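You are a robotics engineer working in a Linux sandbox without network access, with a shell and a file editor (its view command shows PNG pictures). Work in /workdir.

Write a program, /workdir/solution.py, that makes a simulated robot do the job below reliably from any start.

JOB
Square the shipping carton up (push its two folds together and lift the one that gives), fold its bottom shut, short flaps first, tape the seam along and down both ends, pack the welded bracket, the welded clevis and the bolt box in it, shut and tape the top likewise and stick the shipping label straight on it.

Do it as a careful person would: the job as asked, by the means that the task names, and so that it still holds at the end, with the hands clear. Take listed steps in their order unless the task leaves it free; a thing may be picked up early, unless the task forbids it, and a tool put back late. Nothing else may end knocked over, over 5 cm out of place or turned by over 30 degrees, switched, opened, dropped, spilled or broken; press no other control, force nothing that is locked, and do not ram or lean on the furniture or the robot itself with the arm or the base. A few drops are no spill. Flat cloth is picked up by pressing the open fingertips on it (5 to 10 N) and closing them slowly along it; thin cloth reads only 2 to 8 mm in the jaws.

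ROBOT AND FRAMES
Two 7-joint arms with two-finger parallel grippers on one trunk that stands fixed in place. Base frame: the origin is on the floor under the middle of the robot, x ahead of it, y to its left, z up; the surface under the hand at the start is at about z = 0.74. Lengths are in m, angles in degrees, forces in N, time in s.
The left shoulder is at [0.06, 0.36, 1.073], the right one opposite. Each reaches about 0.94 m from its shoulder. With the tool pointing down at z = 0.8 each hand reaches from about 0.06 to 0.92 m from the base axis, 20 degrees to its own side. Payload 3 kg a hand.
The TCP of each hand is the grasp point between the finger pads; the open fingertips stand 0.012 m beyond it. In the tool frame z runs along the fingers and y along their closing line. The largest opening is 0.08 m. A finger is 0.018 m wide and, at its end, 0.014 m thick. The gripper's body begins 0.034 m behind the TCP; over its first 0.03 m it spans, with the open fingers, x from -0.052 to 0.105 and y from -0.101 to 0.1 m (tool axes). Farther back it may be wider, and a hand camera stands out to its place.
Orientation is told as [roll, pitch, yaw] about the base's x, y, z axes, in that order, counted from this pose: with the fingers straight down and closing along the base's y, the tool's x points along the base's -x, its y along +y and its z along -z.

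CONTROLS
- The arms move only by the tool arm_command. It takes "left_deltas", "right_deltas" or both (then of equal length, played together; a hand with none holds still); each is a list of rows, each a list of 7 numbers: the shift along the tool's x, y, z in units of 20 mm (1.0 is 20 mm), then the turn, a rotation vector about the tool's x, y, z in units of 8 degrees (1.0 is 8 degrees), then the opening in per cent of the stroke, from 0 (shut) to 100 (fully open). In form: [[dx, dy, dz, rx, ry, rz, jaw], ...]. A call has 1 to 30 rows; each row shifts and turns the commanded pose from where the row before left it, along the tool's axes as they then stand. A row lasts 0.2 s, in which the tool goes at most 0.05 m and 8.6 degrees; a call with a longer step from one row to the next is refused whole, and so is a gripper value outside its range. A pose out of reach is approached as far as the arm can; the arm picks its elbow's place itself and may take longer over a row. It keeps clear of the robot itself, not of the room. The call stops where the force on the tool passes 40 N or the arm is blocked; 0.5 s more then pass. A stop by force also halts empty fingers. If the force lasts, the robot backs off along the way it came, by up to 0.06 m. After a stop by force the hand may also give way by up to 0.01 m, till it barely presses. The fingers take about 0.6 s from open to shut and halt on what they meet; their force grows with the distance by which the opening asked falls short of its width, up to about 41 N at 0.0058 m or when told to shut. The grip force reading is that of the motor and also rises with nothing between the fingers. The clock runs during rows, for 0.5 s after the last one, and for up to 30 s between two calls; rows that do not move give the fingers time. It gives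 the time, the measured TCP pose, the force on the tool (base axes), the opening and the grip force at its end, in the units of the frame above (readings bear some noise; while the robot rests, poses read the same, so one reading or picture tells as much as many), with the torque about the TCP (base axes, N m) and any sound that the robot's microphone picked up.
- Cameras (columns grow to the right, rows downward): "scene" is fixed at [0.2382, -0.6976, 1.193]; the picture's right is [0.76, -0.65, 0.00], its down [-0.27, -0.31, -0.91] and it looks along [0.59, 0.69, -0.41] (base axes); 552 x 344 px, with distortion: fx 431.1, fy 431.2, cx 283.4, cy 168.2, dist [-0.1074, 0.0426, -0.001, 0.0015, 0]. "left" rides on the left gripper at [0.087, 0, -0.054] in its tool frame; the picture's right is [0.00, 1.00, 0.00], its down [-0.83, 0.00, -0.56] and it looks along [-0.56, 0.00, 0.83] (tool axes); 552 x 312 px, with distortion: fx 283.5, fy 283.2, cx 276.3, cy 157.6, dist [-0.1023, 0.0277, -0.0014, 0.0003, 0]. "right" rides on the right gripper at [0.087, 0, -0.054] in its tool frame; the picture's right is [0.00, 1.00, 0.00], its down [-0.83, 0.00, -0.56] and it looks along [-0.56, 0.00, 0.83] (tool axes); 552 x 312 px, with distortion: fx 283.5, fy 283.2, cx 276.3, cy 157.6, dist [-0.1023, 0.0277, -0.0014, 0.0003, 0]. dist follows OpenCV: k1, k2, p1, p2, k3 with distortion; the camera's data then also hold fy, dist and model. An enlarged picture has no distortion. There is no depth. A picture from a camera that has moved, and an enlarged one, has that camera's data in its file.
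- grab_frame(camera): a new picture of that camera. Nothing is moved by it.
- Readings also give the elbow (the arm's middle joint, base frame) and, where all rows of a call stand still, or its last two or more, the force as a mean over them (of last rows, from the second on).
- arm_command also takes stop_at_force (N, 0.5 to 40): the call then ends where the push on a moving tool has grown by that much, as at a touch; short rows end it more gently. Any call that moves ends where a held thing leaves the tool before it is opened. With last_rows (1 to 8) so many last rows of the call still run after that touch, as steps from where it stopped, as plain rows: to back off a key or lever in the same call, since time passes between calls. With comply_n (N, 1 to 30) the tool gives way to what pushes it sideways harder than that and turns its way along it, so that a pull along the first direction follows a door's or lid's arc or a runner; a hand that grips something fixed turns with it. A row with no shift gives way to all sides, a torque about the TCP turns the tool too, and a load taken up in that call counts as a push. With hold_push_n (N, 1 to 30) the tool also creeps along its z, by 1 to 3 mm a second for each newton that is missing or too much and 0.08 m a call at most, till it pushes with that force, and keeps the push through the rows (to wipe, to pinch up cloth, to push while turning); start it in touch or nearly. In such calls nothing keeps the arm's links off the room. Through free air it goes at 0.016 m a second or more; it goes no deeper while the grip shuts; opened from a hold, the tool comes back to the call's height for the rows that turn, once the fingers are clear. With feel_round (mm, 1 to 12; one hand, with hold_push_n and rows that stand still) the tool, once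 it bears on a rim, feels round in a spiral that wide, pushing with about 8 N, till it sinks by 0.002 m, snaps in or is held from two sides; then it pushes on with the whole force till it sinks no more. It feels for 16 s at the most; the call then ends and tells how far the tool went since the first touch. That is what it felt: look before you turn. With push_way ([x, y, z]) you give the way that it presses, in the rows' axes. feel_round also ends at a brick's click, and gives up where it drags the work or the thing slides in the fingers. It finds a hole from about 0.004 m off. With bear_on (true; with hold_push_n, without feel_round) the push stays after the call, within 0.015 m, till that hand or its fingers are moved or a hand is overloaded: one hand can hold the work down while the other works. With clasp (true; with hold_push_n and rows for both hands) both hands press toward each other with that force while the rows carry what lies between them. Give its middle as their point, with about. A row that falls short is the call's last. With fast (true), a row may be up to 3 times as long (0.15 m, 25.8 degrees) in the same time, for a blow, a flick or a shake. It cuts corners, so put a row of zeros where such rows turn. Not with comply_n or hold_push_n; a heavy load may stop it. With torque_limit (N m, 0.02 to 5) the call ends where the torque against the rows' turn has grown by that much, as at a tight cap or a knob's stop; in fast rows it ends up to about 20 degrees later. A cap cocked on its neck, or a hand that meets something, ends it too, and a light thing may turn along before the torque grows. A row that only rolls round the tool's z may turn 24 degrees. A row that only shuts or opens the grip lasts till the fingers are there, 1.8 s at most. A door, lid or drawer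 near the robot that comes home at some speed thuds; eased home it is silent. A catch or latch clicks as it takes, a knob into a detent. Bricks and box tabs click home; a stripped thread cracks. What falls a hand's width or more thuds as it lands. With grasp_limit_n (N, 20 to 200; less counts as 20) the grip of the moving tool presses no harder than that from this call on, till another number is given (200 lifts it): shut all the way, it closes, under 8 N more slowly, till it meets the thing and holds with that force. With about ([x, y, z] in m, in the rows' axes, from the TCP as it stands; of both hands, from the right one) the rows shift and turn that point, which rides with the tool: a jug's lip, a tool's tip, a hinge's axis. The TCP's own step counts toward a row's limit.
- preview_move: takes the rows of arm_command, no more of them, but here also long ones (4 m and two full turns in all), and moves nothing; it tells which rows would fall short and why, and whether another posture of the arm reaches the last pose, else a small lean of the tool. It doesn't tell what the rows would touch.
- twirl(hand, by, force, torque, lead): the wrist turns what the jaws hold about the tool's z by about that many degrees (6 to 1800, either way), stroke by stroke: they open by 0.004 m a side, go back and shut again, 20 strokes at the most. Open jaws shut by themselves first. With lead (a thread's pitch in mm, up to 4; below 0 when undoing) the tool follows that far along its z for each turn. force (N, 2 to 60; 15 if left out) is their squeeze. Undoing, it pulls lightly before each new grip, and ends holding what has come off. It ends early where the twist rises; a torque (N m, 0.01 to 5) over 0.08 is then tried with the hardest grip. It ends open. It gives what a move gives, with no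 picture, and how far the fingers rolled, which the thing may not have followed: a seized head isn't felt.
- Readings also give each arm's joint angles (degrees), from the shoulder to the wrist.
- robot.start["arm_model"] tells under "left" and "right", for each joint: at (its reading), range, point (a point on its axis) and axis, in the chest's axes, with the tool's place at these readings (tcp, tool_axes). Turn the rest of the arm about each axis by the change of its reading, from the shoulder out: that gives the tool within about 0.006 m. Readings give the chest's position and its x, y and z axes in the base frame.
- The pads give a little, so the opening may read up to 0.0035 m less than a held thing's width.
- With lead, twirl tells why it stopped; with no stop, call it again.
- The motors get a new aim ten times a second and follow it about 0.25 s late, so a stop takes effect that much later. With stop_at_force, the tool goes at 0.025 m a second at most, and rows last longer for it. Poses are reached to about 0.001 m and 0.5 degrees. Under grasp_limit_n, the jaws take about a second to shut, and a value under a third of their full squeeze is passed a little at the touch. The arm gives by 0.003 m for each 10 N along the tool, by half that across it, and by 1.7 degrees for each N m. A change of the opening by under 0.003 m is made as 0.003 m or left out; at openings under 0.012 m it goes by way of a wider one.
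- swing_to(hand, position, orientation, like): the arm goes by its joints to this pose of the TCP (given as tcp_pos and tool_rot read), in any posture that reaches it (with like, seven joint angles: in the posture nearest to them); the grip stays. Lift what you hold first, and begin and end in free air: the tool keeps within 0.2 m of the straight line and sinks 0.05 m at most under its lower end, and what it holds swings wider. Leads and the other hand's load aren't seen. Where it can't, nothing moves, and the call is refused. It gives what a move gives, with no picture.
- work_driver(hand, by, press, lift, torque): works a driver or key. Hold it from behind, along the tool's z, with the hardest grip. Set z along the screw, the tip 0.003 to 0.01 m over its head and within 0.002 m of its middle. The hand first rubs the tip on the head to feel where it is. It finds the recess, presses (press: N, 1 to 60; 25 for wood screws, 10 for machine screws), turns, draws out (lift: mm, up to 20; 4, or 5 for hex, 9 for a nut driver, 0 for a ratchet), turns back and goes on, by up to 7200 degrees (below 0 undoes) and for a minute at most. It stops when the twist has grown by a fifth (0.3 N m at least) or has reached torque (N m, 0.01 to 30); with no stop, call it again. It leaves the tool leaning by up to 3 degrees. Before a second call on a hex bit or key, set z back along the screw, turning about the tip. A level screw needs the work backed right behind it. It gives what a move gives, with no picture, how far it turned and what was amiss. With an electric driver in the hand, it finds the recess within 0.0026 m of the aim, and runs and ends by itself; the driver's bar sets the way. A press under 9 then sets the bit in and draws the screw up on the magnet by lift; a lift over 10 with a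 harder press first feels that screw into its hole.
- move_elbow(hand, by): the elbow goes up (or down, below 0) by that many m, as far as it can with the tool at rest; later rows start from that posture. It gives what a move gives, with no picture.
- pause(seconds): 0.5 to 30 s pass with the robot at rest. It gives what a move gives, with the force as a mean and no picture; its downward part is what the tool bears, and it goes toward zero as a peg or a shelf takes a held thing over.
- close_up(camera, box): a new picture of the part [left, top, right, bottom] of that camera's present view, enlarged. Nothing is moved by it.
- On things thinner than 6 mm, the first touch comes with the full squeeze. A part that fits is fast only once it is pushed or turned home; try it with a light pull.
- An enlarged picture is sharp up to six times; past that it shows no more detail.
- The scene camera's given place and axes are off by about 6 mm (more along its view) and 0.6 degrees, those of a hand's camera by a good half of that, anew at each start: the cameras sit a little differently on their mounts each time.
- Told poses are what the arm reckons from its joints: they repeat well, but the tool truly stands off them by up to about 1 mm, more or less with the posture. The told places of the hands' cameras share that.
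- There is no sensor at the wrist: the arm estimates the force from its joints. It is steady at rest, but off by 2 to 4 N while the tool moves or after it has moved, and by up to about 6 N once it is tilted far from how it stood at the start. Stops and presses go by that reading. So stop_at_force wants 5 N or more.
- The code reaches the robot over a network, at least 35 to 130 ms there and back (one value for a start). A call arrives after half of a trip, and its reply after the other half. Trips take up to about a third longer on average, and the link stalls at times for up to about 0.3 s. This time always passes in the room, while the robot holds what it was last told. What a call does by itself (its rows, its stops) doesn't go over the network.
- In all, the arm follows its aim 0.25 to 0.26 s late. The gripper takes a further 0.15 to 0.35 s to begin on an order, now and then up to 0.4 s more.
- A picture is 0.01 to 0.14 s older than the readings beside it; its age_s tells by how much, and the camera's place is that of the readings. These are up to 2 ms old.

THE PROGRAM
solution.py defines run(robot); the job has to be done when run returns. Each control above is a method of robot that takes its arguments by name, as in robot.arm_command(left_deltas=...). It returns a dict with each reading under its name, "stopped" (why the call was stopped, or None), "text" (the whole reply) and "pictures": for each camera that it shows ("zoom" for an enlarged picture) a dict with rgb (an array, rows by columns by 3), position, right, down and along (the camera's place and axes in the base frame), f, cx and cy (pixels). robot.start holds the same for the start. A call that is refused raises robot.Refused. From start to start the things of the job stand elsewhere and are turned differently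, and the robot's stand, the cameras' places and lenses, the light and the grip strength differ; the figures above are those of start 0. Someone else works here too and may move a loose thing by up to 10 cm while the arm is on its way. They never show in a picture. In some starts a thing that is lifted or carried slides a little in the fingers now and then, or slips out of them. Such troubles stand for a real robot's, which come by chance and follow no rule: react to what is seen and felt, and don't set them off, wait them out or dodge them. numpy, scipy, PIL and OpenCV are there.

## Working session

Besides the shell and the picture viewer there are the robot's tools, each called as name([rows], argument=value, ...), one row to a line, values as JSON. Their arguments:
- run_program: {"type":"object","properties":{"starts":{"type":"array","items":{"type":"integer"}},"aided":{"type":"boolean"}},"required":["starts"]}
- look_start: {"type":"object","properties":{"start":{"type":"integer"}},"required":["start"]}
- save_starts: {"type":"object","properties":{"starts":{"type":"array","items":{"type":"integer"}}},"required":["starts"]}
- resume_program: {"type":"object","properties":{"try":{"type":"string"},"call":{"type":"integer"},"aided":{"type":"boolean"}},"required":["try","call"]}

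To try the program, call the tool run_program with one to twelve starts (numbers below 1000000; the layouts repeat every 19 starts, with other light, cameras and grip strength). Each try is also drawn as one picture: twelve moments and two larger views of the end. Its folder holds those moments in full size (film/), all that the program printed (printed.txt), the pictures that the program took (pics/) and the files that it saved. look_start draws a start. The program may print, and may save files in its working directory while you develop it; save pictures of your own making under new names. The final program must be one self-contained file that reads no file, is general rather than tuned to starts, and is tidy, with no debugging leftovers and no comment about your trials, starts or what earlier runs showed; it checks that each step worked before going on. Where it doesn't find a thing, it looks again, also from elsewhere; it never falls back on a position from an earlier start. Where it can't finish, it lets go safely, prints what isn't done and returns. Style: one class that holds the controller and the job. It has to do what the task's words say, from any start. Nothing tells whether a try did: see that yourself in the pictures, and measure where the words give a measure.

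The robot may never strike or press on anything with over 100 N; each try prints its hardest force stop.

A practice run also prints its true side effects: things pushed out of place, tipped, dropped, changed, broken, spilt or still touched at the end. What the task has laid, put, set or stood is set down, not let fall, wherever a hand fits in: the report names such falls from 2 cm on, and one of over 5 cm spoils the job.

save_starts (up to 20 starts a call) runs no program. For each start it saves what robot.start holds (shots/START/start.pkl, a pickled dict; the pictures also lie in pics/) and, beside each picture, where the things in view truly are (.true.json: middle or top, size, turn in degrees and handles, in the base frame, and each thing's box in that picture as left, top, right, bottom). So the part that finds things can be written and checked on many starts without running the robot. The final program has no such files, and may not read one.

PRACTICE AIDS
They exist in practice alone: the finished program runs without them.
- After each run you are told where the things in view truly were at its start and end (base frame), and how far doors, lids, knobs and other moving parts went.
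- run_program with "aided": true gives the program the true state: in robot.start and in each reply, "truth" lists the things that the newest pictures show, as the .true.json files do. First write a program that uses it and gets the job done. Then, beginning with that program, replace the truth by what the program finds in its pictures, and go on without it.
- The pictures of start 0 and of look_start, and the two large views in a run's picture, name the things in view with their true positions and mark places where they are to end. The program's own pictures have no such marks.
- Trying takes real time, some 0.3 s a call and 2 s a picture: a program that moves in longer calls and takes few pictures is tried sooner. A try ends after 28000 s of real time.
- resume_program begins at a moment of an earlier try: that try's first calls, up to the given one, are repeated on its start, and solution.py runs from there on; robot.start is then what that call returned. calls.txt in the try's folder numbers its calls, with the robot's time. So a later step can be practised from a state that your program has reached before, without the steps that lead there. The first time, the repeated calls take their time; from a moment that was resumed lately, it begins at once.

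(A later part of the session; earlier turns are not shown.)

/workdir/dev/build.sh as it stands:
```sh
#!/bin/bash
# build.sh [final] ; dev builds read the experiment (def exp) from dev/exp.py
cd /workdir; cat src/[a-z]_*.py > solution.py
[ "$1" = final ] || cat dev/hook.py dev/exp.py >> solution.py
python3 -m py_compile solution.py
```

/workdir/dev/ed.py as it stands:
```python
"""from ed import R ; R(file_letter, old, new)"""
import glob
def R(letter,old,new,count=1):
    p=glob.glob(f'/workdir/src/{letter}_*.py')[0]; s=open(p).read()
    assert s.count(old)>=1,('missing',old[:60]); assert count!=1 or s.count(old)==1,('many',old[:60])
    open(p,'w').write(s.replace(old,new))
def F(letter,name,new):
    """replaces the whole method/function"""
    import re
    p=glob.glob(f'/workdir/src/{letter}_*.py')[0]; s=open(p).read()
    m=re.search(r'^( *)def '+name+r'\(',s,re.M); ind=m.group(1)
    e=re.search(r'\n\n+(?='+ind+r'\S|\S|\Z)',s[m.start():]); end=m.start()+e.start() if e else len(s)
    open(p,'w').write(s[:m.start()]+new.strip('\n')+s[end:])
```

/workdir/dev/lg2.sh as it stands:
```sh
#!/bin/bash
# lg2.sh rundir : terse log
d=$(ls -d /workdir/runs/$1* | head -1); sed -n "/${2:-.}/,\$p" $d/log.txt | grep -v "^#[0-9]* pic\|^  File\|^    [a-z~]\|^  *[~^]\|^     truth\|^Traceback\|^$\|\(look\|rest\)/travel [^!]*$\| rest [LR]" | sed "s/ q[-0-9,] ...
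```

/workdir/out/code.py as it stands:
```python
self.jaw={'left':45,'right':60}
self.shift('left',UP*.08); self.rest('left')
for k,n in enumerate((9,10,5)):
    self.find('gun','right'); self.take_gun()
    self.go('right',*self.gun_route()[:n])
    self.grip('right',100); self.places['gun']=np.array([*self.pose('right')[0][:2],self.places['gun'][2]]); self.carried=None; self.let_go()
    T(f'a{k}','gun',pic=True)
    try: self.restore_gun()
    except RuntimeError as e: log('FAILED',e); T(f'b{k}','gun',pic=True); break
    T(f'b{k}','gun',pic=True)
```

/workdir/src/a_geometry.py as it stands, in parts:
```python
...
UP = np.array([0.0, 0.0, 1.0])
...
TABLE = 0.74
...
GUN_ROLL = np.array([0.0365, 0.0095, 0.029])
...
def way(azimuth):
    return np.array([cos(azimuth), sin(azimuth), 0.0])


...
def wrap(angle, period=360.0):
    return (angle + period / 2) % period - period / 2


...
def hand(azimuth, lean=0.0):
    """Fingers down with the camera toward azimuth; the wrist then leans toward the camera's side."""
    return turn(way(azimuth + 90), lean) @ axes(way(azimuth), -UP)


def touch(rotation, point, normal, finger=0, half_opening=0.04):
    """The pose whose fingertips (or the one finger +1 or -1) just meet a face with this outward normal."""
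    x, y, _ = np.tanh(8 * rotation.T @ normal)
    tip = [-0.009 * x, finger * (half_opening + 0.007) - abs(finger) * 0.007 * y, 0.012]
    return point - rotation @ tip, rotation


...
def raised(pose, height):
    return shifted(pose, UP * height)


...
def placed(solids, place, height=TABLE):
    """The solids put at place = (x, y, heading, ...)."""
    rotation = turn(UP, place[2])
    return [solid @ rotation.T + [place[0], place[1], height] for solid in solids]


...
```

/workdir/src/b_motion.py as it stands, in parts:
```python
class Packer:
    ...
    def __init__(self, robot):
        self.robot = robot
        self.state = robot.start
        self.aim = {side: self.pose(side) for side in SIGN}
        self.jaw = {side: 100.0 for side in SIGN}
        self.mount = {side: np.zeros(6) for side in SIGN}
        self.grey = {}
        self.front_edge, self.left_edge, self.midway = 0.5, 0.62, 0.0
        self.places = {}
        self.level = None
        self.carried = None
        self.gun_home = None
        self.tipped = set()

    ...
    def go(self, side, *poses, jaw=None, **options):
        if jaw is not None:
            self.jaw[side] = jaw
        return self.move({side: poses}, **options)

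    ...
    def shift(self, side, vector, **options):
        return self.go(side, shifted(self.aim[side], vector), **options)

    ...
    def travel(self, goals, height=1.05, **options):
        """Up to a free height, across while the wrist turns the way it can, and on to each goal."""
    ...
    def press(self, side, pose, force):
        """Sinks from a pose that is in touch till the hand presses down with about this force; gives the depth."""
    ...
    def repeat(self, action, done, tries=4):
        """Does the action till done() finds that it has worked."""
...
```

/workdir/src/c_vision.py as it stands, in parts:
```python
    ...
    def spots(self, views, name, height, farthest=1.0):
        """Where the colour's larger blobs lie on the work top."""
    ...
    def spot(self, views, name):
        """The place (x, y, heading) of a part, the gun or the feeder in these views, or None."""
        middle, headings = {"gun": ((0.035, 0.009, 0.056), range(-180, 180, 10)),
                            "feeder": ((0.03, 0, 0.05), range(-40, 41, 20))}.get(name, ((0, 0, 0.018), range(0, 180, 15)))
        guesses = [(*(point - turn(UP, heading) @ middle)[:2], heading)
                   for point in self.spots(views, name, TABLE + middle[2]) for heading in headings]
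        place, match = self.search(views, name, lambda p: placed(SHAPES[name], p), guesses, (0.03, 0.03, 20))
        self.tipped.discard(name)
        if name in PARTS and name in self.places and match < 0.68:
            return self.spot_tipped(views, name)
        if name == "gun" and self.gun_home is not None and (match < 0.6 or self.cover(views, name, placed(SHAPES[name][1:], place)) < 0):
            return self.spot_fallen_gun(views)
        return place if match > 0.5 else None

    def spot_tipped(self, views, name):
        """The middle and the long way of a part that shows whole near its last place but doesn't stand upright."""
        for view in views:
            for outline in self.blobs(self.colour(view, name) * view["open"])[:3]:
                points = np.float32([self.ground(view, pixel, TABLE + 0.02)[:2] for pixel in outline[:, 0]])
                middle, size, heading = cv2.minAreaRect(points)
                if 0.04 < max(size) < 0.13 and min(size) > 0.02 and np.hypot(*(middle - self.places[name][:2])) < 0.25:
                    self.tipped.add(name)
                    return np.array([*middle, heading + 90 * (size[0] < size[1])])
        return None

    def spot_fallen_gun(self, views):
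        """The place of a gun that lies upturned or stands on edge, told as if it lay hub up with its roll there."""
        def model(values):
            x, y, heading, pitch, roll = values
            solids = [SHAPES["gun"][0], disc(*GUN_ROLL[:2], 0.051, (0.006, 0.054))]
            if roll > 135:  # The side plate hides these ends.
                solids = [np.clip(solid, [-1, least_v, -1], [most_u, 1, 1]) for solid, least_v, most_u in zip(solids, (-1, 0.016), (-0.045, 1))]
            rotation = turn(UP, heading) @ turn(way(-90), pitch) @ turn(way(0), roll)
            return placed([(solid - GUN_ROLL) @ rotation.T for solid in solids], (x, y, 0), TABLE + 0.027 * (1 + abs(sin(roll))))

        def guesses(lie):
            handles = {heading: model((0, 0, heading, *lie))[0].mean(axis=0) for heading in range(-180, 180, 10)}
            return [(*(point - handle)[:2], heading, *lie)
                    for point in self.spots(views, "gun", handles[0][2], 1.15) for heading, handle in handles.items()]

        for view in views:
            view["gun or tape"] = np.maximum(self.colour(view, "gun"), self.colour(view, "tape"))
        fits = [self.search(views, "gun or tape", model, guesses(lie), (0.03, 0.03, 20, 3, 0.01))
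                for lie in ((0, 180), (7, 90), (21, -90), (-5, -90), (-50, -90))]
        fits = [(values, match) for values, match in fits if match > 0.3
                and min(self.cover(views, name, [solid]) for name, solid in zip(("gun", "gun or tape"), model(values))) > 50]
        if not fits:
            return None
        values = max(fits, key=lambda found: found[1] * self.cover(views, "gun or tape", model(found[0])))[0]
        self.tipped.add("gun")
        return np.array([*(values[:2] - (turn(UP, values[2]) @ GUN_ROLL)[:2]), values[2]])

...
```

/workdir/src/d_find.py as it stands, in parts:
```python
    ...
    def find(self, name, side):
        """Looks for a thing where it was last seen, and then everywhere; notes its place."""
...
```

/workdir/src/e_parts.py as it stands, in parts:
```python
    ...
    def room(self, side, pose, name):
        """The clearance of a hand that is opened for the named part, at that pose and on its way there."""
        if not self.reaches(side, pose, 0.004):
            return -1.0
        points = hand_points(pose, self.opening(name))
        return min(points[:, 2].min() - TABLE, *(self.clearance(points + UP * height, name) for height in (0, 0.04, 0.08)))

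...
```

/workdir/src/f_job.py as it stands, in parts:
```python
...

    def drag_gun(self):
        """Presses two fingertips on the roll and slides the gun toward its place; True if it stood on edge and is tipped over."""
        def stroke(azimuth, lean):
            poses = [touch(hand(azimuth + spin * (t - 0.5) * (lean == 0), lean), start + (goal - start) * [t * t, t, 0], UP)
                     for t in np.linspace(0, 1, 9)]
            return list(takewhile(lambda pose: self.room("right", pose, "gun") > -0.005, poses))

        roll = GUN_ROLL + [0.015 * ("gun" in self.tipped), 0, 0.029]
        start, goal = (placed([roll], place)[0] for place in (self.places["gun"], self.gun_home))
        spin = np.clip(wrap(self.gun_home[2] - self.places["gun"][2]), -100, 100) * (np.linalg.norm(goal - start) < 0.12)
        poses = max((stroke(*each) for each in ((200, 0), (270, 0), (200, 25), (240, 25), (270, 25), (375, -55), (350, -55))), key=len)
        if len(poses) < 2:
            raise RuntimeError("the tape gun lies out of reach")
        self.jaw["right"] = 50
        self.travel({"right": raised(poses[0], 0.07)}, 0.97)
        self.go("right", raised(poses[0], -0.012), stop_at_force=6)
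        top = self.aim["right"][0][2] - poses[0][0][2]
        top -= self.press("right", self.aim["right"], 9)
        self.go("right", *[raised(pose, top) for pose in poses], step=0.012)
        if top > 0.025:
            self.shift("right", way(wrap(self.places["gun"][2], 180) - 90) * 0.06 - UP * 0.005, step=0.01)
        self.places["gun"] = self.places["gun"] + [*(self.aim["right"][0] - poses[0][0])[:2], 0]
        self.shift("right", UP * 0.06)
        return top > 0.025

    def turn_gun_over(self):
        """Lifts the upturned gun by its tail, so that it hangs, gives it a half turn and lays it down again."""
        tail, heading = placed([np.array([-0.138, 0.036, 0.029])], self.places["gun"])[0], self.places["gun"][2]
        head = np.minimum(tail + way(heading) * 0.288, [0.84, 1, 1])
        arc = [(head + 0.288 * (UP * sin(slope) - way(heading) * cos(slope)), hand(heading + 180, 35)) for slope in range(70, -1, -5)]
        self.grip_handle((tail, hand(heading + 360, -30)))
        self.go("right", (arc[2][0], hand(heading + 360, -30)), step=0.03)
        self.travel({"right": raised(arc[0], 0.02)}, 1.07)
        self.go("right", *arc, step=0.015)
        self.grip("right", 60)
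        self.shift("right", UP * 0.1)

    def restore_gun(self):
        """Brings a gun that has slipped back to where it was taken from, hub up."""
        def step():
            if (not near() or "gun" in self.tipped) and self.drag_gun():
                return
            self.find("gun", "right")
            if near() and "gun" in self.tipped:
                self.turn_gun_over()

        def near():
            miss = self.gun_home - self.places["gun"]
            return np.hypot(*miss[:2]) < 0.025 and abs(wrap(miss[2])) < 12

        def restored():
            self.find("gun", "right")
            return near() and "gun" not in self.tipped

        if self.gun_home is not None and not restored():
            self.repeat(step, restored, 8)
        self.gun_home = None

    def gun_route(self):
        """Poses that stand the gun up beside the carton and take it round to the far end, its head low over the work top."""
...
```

resume_program(try="082_start191", call=108, aided=true)

```text
start 191: the program ran to its end; ended at 356 s after 85 calls; force stops 0; side effects: none; picture: runs/090_start191/film.png
truly, at the start (base frame, m): shipping carton middle [0.743, -0.088, 0.742], turned -95.0 degrees; welded bracket middle [0.848, 0.288, 0.759], turned -32.0 degrees; shipping carton inside top [0.699, -0.083, 0.818], turned -95.0 degrees; welded clevis middle [0.751, 0.363, 0.759], turned -174.0 degrees; bolt box middle [0.693, 0.172, 0.756], turned 154.0 degrees; shipping label middle [0.893, 0.136, 0.815], turned -80.0 degrees; shipping carton back bottom flap middle [0.64, -0.228, 0.751], turned to 0.0 degrees (shut 90.0, open 0.0); shipping carton back wall middle [0.729, -0.237, 0.751], turned to 178.0 degrees (shut 90.0, open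 0.0); shipping carton right wall middle [0.726, -0.272, 0.744], turned to 2.0 degrees (shut 90.0, open 0.0); shipping carton front bottom flap middle [0.655, -0.079, 0.742], turned to 0.0 degrees (shut 90.0, open 0.0); shipping carton left bottom flap middle [0.662, -0.045, 0.748], turned to 0.0 degrees (shut 90.0, open 0.0); shipping carton back top flap middle [0.817, -0.245, 0.751], turned to 0.0 degrees (shut 90.0, open 0.0); shipping carton left wall middle [0.747, -0.053, 0.748], turned to 2.0 degrees (shut 90.0, open 0.0); shipping carton front top flap middle [0.832, -0.096, 0.742], turned to 0.0 degrees (shut 90.0, open 0.0); shipping carton left top flap middle [0.831, -0.061, 0.748], turned to 0.0 degrees (shut 90.0, open 0.0)
truly, at the end (base frame, m): shipping carton middle [0.652, -0.269, 0.866], turned -9.0 degrees; welded bracket middle [0.848, 0.288, 0.759], turned -32.0 degrees; welded clevis middle [0.751, 0.363, 0.759], turned -174.0 degrees; bolt box middle [0.624, 0.276, 0.756], turned -160.0 degrees; shipping label middle [0.893, 0.136, 0.815], turned -80.0 degrees; shipping carton back bottom flap middle [0.677, -0.147, 0.941], turned to 51.8 degrees (shut 90.0, open 0.0); shipping carton back wall middle [0.681, -0.118, 0.866], turned to 92.3 degrees (shut 90.0, open 0.0); shipping carton right bottom flap middle [0.74, -0.203, 0.914], turned to 88.7 degrees (shut 90.0, open 0.0); label feeder middle [0.919, 0.141, 0.777], turned -80.0 degrees; shipping carton right wall middle [0.777, -0.211, 0.866], turned to 87.7 degrees (shut 90.0, open 0.0); shipping carton left bottom flap middle [0.594, -0.183, 0.914], turned to 88.7 degrees (shut 90.0, open 0.0); shipping carton front bottom flap middle [0.657, -0.239, 0.94], turned to 52.7 degrees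 (shut 90.0, open 0.0); shipping carton back top flap middle [0.681, -0.118, 0.778], turned to 0.7 degrees (shut 90.0, open 0.0); shipping carton left wall middle [0.556, -0.176, 0.866], turned to 87.7 degrees (shut 90.0, open 0.0); shipping carton right top flap middle [0.777, -0.211, 0.782], turned to -0.0 degrees (shut 90.0, open 0.0)
truly, parts that move: shipping carton back bottom flap turns from 90 (shut) to 0 (open) degrees: 0 at the start, 0 to 90.3 on the way, 51.8 at the end; shipping carton back wall turns from 90 (shut) to 0 (open) degrees: 178 at the start, 92.3 to 178 on the way, 92.3 at the end; shipping carton right wall turns from 90 (shut) to 0 (open) degrees: 2 at the start, 2 to 87.7 on the way, 87.7 at the end; shipping carton front bottom flap turns from 90 (shut) to 0 (open) degrees: 0 at the start, 0 to 90.3 on the way, 52.7 at the end; shipping carton left bottom flap turns from 90 (shut) to 0 (open) degrees: 0 at the start, 0 to 90 on the way, 88.7 at the end; shipping carton back top flap turns from 90 (shut) to 0 (open) degrees: 0 at the start, 0 to 0.7 on the way, 0.7 at the end; shipping carton left wall turns from 90 (shut) to 0 (open) degrees: 2 at the start, 2 to 87.7 on the way, 87.7 at the end; shipping carton front top flap turns from 90 (shut) to 0 (open) degrees: 0 at the start, 0 to 4.1 on the way, 1.2 at the end
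```

```bash
cd /workdir; dev/lg2.sh 090 | grep -v "let_go\|press\|grip_handle\|take_gun\|LET GO\|turn_gun_over/\|drag_gun/travel" | sed 's/!! stopped.*asked//; s/match //; s/ >> spot gun//' | cut -c1-120 | awk '/step\/drag_gun/{c++; if(c%4!=2 && $0!~/!!/) next} 1' | uniq | head -70
```

```text
#109 197 L 598,-182,1004 F2,2,-1 w36.1
 [ 0.8165 -0.5017 -17.1782] 0.80 truth ([0.817, -0.503, 0.769], -17.0, 0)
#118 222 R 813,-344,964 F0,-1,-2 w21.8g31
#119 223 grip R 813,-345,965 F2,-2,1 w80.1
 T a0 ([0.652, -0.269, 0.866], -9.0, 90) {} [([0.753, -0.327, 0.827], 167.0, 90)]
 [ 0.7767 -0.3202 162.2445] 0.68 truth ([0.753, -0.327, 0.827], 167.0, 90)
 [ 0.776 -0.3203 162.8777] 0.69 truth ([0.753, -0.327, 0.827], 167.0, 90)
#138 254 step/drag_gun R 805,-456,854 F1,-1,6 w39.5
 [ 0.9322 -0.5091 164.4419] 0.56 truth ([0.928, -0.524, 0.791], 165.0, 90)
 [ 0.9317 -0.5086 164.1557] 0.51 truth ([0.928, -0.524, 0.791], 165.0, 90)
#149 274 step/drag_gun R 871,-505,874 F1,0,3 w40.3
 [ 0.9396 -0.5187 -169.1979] 0.26 truth ([0.945, -0.532, 0.789], -169.0, 90)
 [ 0.9393 -0.5195 -169.1953] 0.36 truth ([0.945, -0.532, 0.789], -169.0, 90)
#161 297 step/drag_gun R 864,-506,876 F0,-3,3 w40.0
 [ 0.9716 -0.5224 -162.9961] 0.36 truth ([0.977, -0.534, 0.789], -163.0, 90)
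 [ 0.9711 -0.5233 -163.1803] 0.30 truth ([0.977, -0.534, 0.789], -163.0, 90)
#173 321 step/drag_gun R 864,-507,875 F0,-2,1 w40.0
 None 0.40 truth ([1.018, -0.539, 0.789], -167.0, 90)
 None 0.00 truth None
 [ 1.0143 -0.5302 -167.1774] 0.25 truth None
 [ 1.1031 0.3586 85.4259] 0.38 truth ([1.018, -0.539, 0.789], -167.0, 90)
#192 356 look/travel R 783,79,1081 F6,-10,2 w40.0 !! right hand out of reach, approached as far as the arm can: row 18 (
FAILED a pose is out of reach
 T b0 ([0.652, -0.269, 0.866], -9.0, 90) {} []
```

```bash
cd /workdir/dev; python3 - <<'EOF'
from ed import *
s=open('/workdir/src/f_job.py').read()
a=s.index('    def drag_gun(self):'); b=s.index('    def turn_gun_over(self):')
s=s[:a]+'''    def longest_stroke(self, points, spin=0.0):
        """Poses of the right fingertips along as many of the points as some stance reaches; an upright hand turns by spin."""
        def stroke(azimuth, lean):
            poses = [touch(hand(azimuth + spin * share * (lean == 0), lean), point, UP)
                     for point, share in zip(points, np.linspace(-0.5, 0.5, len(points)))]
            return list(takewhile(lambda pose: self.room("right", pose, "gun") > -0.005, poses))

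        stances = (200, 0), (270, 0), (200, 25), (240, 25), (270, 25), (375, -55), (350, -55)
        return max((stroke(*stance) for stance in stances), key=len)

    def tip_gun(self):
        """Pushes a gun that stands on edge over toward its place; False if the fingers don't get beside it."""
        roll, heading = placed([GUN_ROLL], self.places["gun"], TABLE + 0.045)[0], self.places["gun"][2]
        push = way(heading + 90) * np.sign(way(heading + 90)[:2] @ (self.gun_home[:2] - [0.1, 0.05] - roll[:2]))
        poses = self.longest_stroke([roll - push * 0.055, roll + push * 0.025])
        if len(poses) == 2:
            self.jaw["right"] = 0
            self.travel({"right": raised(poses[0], 0.06)}, 0.97)
            self.go("right", poses[0], stop_at_force=8)
            self.shift("right", push * 0.08, step=0.01)
            self.shift("right", UP * 0.08)
            self.places["gun"] = self.places["gun"] + push * 0.08
        return len(poses) == 2

    def drag_gun(self):
        """Presses two fingertips on the roll and slides the gun toward its place."""
        start, goal = (placed([GUN_ROLL], place, TABLE + 0.029)[0] for place in (self.places["gun"], self.gun_home))
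        spin = np.clip(wrap(self.gun_home[2] - self.places["gun"][2]), -100, 100) * (np.linalg.norm(goal - start) < 0.12)
        poses = self.longest_stroke([start + (goal - start) * [share ** 2, share, 0] for share in np.linspace(0, 1, 9)], spin)
        if len(poses) < 2:
            raise RuntimeError("the tape gun lies out of reach")
        self.jaw["right"] = 50
        self.travel({"right": raised(poses[0], 0.07)}, 0.97)
        self.go("right", raised(poses[0], -0.012), stop_at_force=6)
        top = self.aim["right"][0][2] - poses[0][0][2]
        top -= self.press("right", self.aim["right"], 9)
        self.go("right", *[raised(pose, top) for pose in poses], step=0.012)
        self.shift("right", UP * 0.06)
        self.places["gun"] = self.places["gun"] + (poses[-1][0] - poses[0][0])

'''+s[b:]
open('/workdir/src/f_job.py','w').write(s)
F('f','restore_gun','''
    def restore_gun(self):
        """Brings a gun that has slipped back to where it was taken from, hub up."""
        def near():
            miss = self.gun_home - self.places["gun"]
            return np.hypot(*miss[:2]) < 0.025 and abs(wrap(miss[2])) < 12

        def mend():
            lie = self.tipped.get("gun")
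            if lie == "upturned" and near():
                self.turn_gun_over()
            elif lie != "on edge" or not self.tip_gun():
                self.drag_gun()

        def restored():
            self.find("gun", "right")
            return near() and "gun" not in self.tipped

        if self.gun_home is not None and not restored():
            self.repeat(mend, restored, 12)
        self.gun_home = None
''')
R('c','''        self.tipped.add("gun")
''','''        self.tipped["gun"] = "upturned" if values[4] > 135 else "on edge"
''')
R('c','''self.tipped.add(name)''','''self.tipped[name] = "fallen over"''')
R('c','''self.tipped.discard(name)''','''self.tipped.pop(name, None)''')
R('b','''self.tipped = set()''','''self.tipped = {}''')
R('c','''in self.spots(views, "gun", handles[0][2], 1.15) for''','''in self.spots(views, "gun", handles[0][2], 1.15) if point[1] < 0 for''')
EOF
cd ..; sed -i '1a self.tipped={}' out/code.py; dev/build.sh
```

```text
(no output)
```

resume_program(try="082_start191", call=108, aided=true)

```text
start 191: the program ran to its end; ended at 403 s after 100 calls; force stops 0; side effects: none; picture: runs/091_start191/film.png
truly, at the start (base frame, m): shipping carton middle [0.743, -0.088, 0.742], turned -95.0 degrees; welded bracket middle [0.848, 0.288, 0.759], turned -32.0 degrees; shipping carton inside top [0.699, -0.083, 0.818], turned -95.0 degrees; welded clevis middle [0.751, 0.363, 0.759], turned -174.0 degrees; bolt box middle [0.693, 0.172, 0.756], turned 154.0 degrees; shipping label middle [0.893, 0.136, 0.815], turned -80.0 degrees; shipping carton back bottom flap middle [0.64, -0.228, 0.751], turned to 0.0 degrees (shut 90.0, open 0.0); shipping carton back wall middle [0.729, -0.237, 0.751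], turned to 178.0 degrees (shut 90.0, open 0.0); shipping carton right wall middle [0.726, -0.272, 0.744], turned to 2.0 degrees (shut 90.0, open 0.0); shipping carton front bottom flap middle [0.655, -0.079, 0.742], turned to 0.0 degrees (shut 90.0, open 0.0); shipping carton left bottom flap middle [0.662, -0.045, 0.748], turned to 0.0 degrees (shut 90.0, open 0.0); shipping carton back top flap middle [0.817, -0.245, 0.751], turned to 0.0 degrees (shut 90.0, open 0.0); shipping carton left wall middle [0.747, -0.053, 0.748], turned to 2.0 degrees (shut 90.0, open 0.0); shipping carton front top flap middle [0.832, -0.096, 0.742], turned to 0.0 degrees (shut 90.0, open 0.0); shipping carton left top flap middle [0.831, -0.061, 0.748], turned to 0.0 degrees (shut 90.0, open 0.0)
truly, at the end (base frame, m): shipping carton middle [0.652, -0.269, 0.866], turned -9.0 degrees; welded bracket middle [0.848, 0.288, 0.759], turned -32.0 degrees; welded clevis middle [0.751, 0.363, 0.759], turned -174.0 degrees; bolt box middle [0.624, 0.276, 0.756], turned -160.0 degrees; shipping label middle [0.893, 0.136, 0.815], turned -80.0 degrees; red tape gun middle [0.829, -0.596, 0.789], turned 133.0 degrees; shipping carton front bottom flap middle [0.657, -0.239, 0.94], turned to 52.7 degrees (shut 90.0, open 0.0)
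truly, parts that move: shipping carton back bottom flap turns from 90 (shut) to 0 (open) degrees: 0 at the start, 0 to 90.3 on the way, 51.9 at the end; shipping carton back wall turns from 90 (shut) to 0 (open) degrees: 178 at the start, 92.3 to 178 on the way, 92.3 at the end; shipping carton right wall turns from 90 (shut) to 0 (open) degrees: 2 at the start, 2 to 87.7 on the way, 87.7 at the end; shipping carton front bottom flap turns from 90 (shut) to 0 (open) degrees: 0 at the start, 0 to 90.3 on the way, 52.7 at the end; shipping carton left bottom flap turns from 90 (shut) to 0 (open) degrees: 0 at the start, 0 to 90 on the way, 88.7 at the end; shipping carton back top flap turns from 90 (shut) to 0 (open) degrees: 0 at the start, 0 to 0 on the way, 0 at the end; shipping carton left wall turns from 90 (shut) to 0 (open) degrees: 2 at the start, 2 to 87.7 on the way, 87.7 at the end; shipping carton front top flap turns from 90 (shut) to 0 (open) degrees: 0 at the start, 0 to 4.1 on the way, 1.6 at the end
```

```bash
cd /workdir; dev/lg2.sh 091 | grep  "spot\|^ T\|FAIL\|Error\|!! [^sL]\|tip_gun R\|mend/turn\|drag_gun.*stopped" | sed 's/!! stopped.*asked//; s/match //; s/ >> spot gun//; s/ F[-0-9,]* w.*//' | cut -c1-110 | awk '{k=$3} /^#/{if(k==p)next; p=k} !/^#/{p=""} 1' | head -80
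```

```text
 [ 0.8166 -0.5017 -17.0674] 0.79 truth ([0.817, -0.503, 0.769], -17.0, 0)
 T a0 ([0.652, -0.269, 0.866], -9.0, 90) {} [([0.838, -0.347, 0.789], 167.0, 90)]
 [ 0.8355 -0.3303 164.076 ] 0.27 truth ([0.838, -0.347, 0.789], 167.0, 90)
#133 244 mend/drag_gun R 798,-330,856
 [ 0.8644 -0.4317 -166.4621] 0.32 truth ([0.874, -0.444, 0.789], -165.0, 90)
#141 261 mend/tip_gun R 822,-396,842
 [ 0.8826 -0.4875 -144.7174] 0.51 truth ([0.891, -0.495, 0.789], -144.0, 90)
#147 275 mend/tip_gun R 884,-560,855
 [ 0.8804 -0.5015 164.5211] 0.32 truth ([0.88, -0.517, 0.791], 167.0, 90)
 [ 0.8843 -0.5051 -193.4135] 0.33 truth ([0.88, -0.517, 0.791], 167.0, 90)
#155 292 mend/tip_gun R 863,-451,829
 [ 0.8407 -0.5704 142.1225] 0.44 truth ([0.837, -0.587, 0.789], 146.0, 90)
#161 306 mend/tip_gun R 843,-511,828
 [ 0.7843 -0.6166 141.4808] 0.30 truth ([0.781, -0.633, 0.789], 145.0, 90)
#167 318 mend/tip_gun R 715,-644,826
 [ 0.8368 -0.5775 128.4064] 0.13 truth ([0.831, -0.592, 0.789], 131.0, 90)
#173 331 mend/tip_gun R 852,-520,828
 [ 0.7829 -0.6219 138.1557] 0.28 truth ([0.777, -0.636, 0.789], 141.0, 90)
#179 344 mend/tip_gun R 711,-646,825
 [ 0.8383 -0.5805 129.1159] 0.24 truth ([0.832, -0.595, 0.789], 132.0, 90)
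#185 357 mend/tip_gun R 852,-524,828
 [ 0.7838 -0.6272 138.1766] 0.28 truth ([0.777, -0.64, 0.789], 140.0, 90)
#191 370 mend/tip_gun R 713,-652,826
 [ 0.8375 -0.5751 134.8868] 0.27 truth ([0.832, -0.59, 0.789], 138.0, 90)
#197 382 mend/tip_gun R 846,-517,828
 [ 0.7845 -0.6305 136.8913] 0.27 truth ([0.777, -0.642, 0.789], 139.0, 90)
#203 396 mend/tip_gun R 713,-653,825
 [ 0.8351 -0.5819 130.2751] 0.28 truth ([0.829, -0.596, 0.789], 133.0, 90)
FAILED it has no effect
 T b0 ([0.652, -0.269, 0.866], -9.0, 90) {} [([0.829, -0.596, 0.789], 133.0, 90)]
```

```bash
cd /workdir; wc -l src/*; cat dev/cfg.sh; cat dev/build.sh; cat dev/sum.sh; cat dev/lg.sh; cat dev/lg2.sh; ls runs | tail -15
```

```text
  193 src/a_geometry.py
  183 src/b_motion.py
  240 src/c_vision.py
  100 src/d_find.py
  123 src/e_parts.py
  606 src/f_job.py
 1445 total
#!/bin/bash
# cfg.sh first last [rundir] : writes cfg, builds, prints the call to resume from
cd /workdir
if [ -n "$3" ]; then d=$(ls -d runs/$3* | head -1); echo "{\"first\":$1,\"last\":$2,\"state\":\"/workdir/$d/state$1.pkl\"}" > out/cfg.json; python3 -c "import pickle;print('$d call',pickle.load(open('$d/state$1.pkl','rb'))['n'])"; else echo "{\"first\":$1,\"last\":$2}" > out/cfg.json; fi
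dev/build.sh
#!/bin/bash
# build.sh [final] ; dev builds read the experiment (def exp) from dev/exp.py
cd /workdir; cat src/[a-z]_*.py > solution.py
[ "$1" = final ] || cat dev/hook.py dev/exp.py >> solution.py
python3 -m py_compile solution.py
#!/bin/bash
# sum.sh runprefix : steps, troubles and checks of each try
for d in /workdir/runs/$1*; do echo "#### $(basename $d) grip $(grep -o 'g[0-9][0-9]' $d/log.txt | sort | tail -1) | $(grep '^====' $d/log.txt | sed 's/==== step \([0-9]\).*after call \([0-9]*\).*/\1:\2/; s/==== end after call/end/' | tr '\n' ' ')"
grep "!! [^hL]\|!! heard.*\(stop\|thud\|leant\)\|Error\|REFUSED\|>> \(taped\|packed\).*False\|^  ##" $d/log.txt | grep -v "set_down.*changed by\|flip.*changed by" | sed 's/ q[-0-9,]*//g; s/; the commanded.*//' | cut -c1-${W:-210} | head -${N:-14}; done
#!/bin/bash
# lg.sh rundir [from-pattern] : log without pictures and joint angles
d=$(ls -d /workdir/runs/$1* | head -1); sed -n "/${2:-.}/,\$p" $d/log.txt | grep -v "^#[0-9]* pic\|^  File\|^    [a-z~]\|^  *[~^]" | sed 's/ q[-0-9,]*//g' | cut -c1-${W:-190}
#!/bin/bash
# lg2.sh rundir : terse log
d=$(ls -d /workdir/runs/$1* | head -1); sed -n "/${2:-.}/,\$p" $d/log.txt | grep -v "^#[0-9]* pic\|^  File\|^    [a-z~]\|^  *[~^]\|^     truth\|^Traceback\|^$\|\(look\|rest\)/travel [^!]*$\| rest [LR]" | sed "s/ q[-0-9,]*//g; s/'red tape gun', //; s/; the commanded.*//; s/ L \[.*//; s/  */ /g" | cut -c1-${W:-170}
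082_start193
082_start194
082_start197
082_start202
082_start203
082_start207
083_start191
084_start191
085_start191
086_start191
087_start191
088_start191
089_start191
090_start191
091_start191
```

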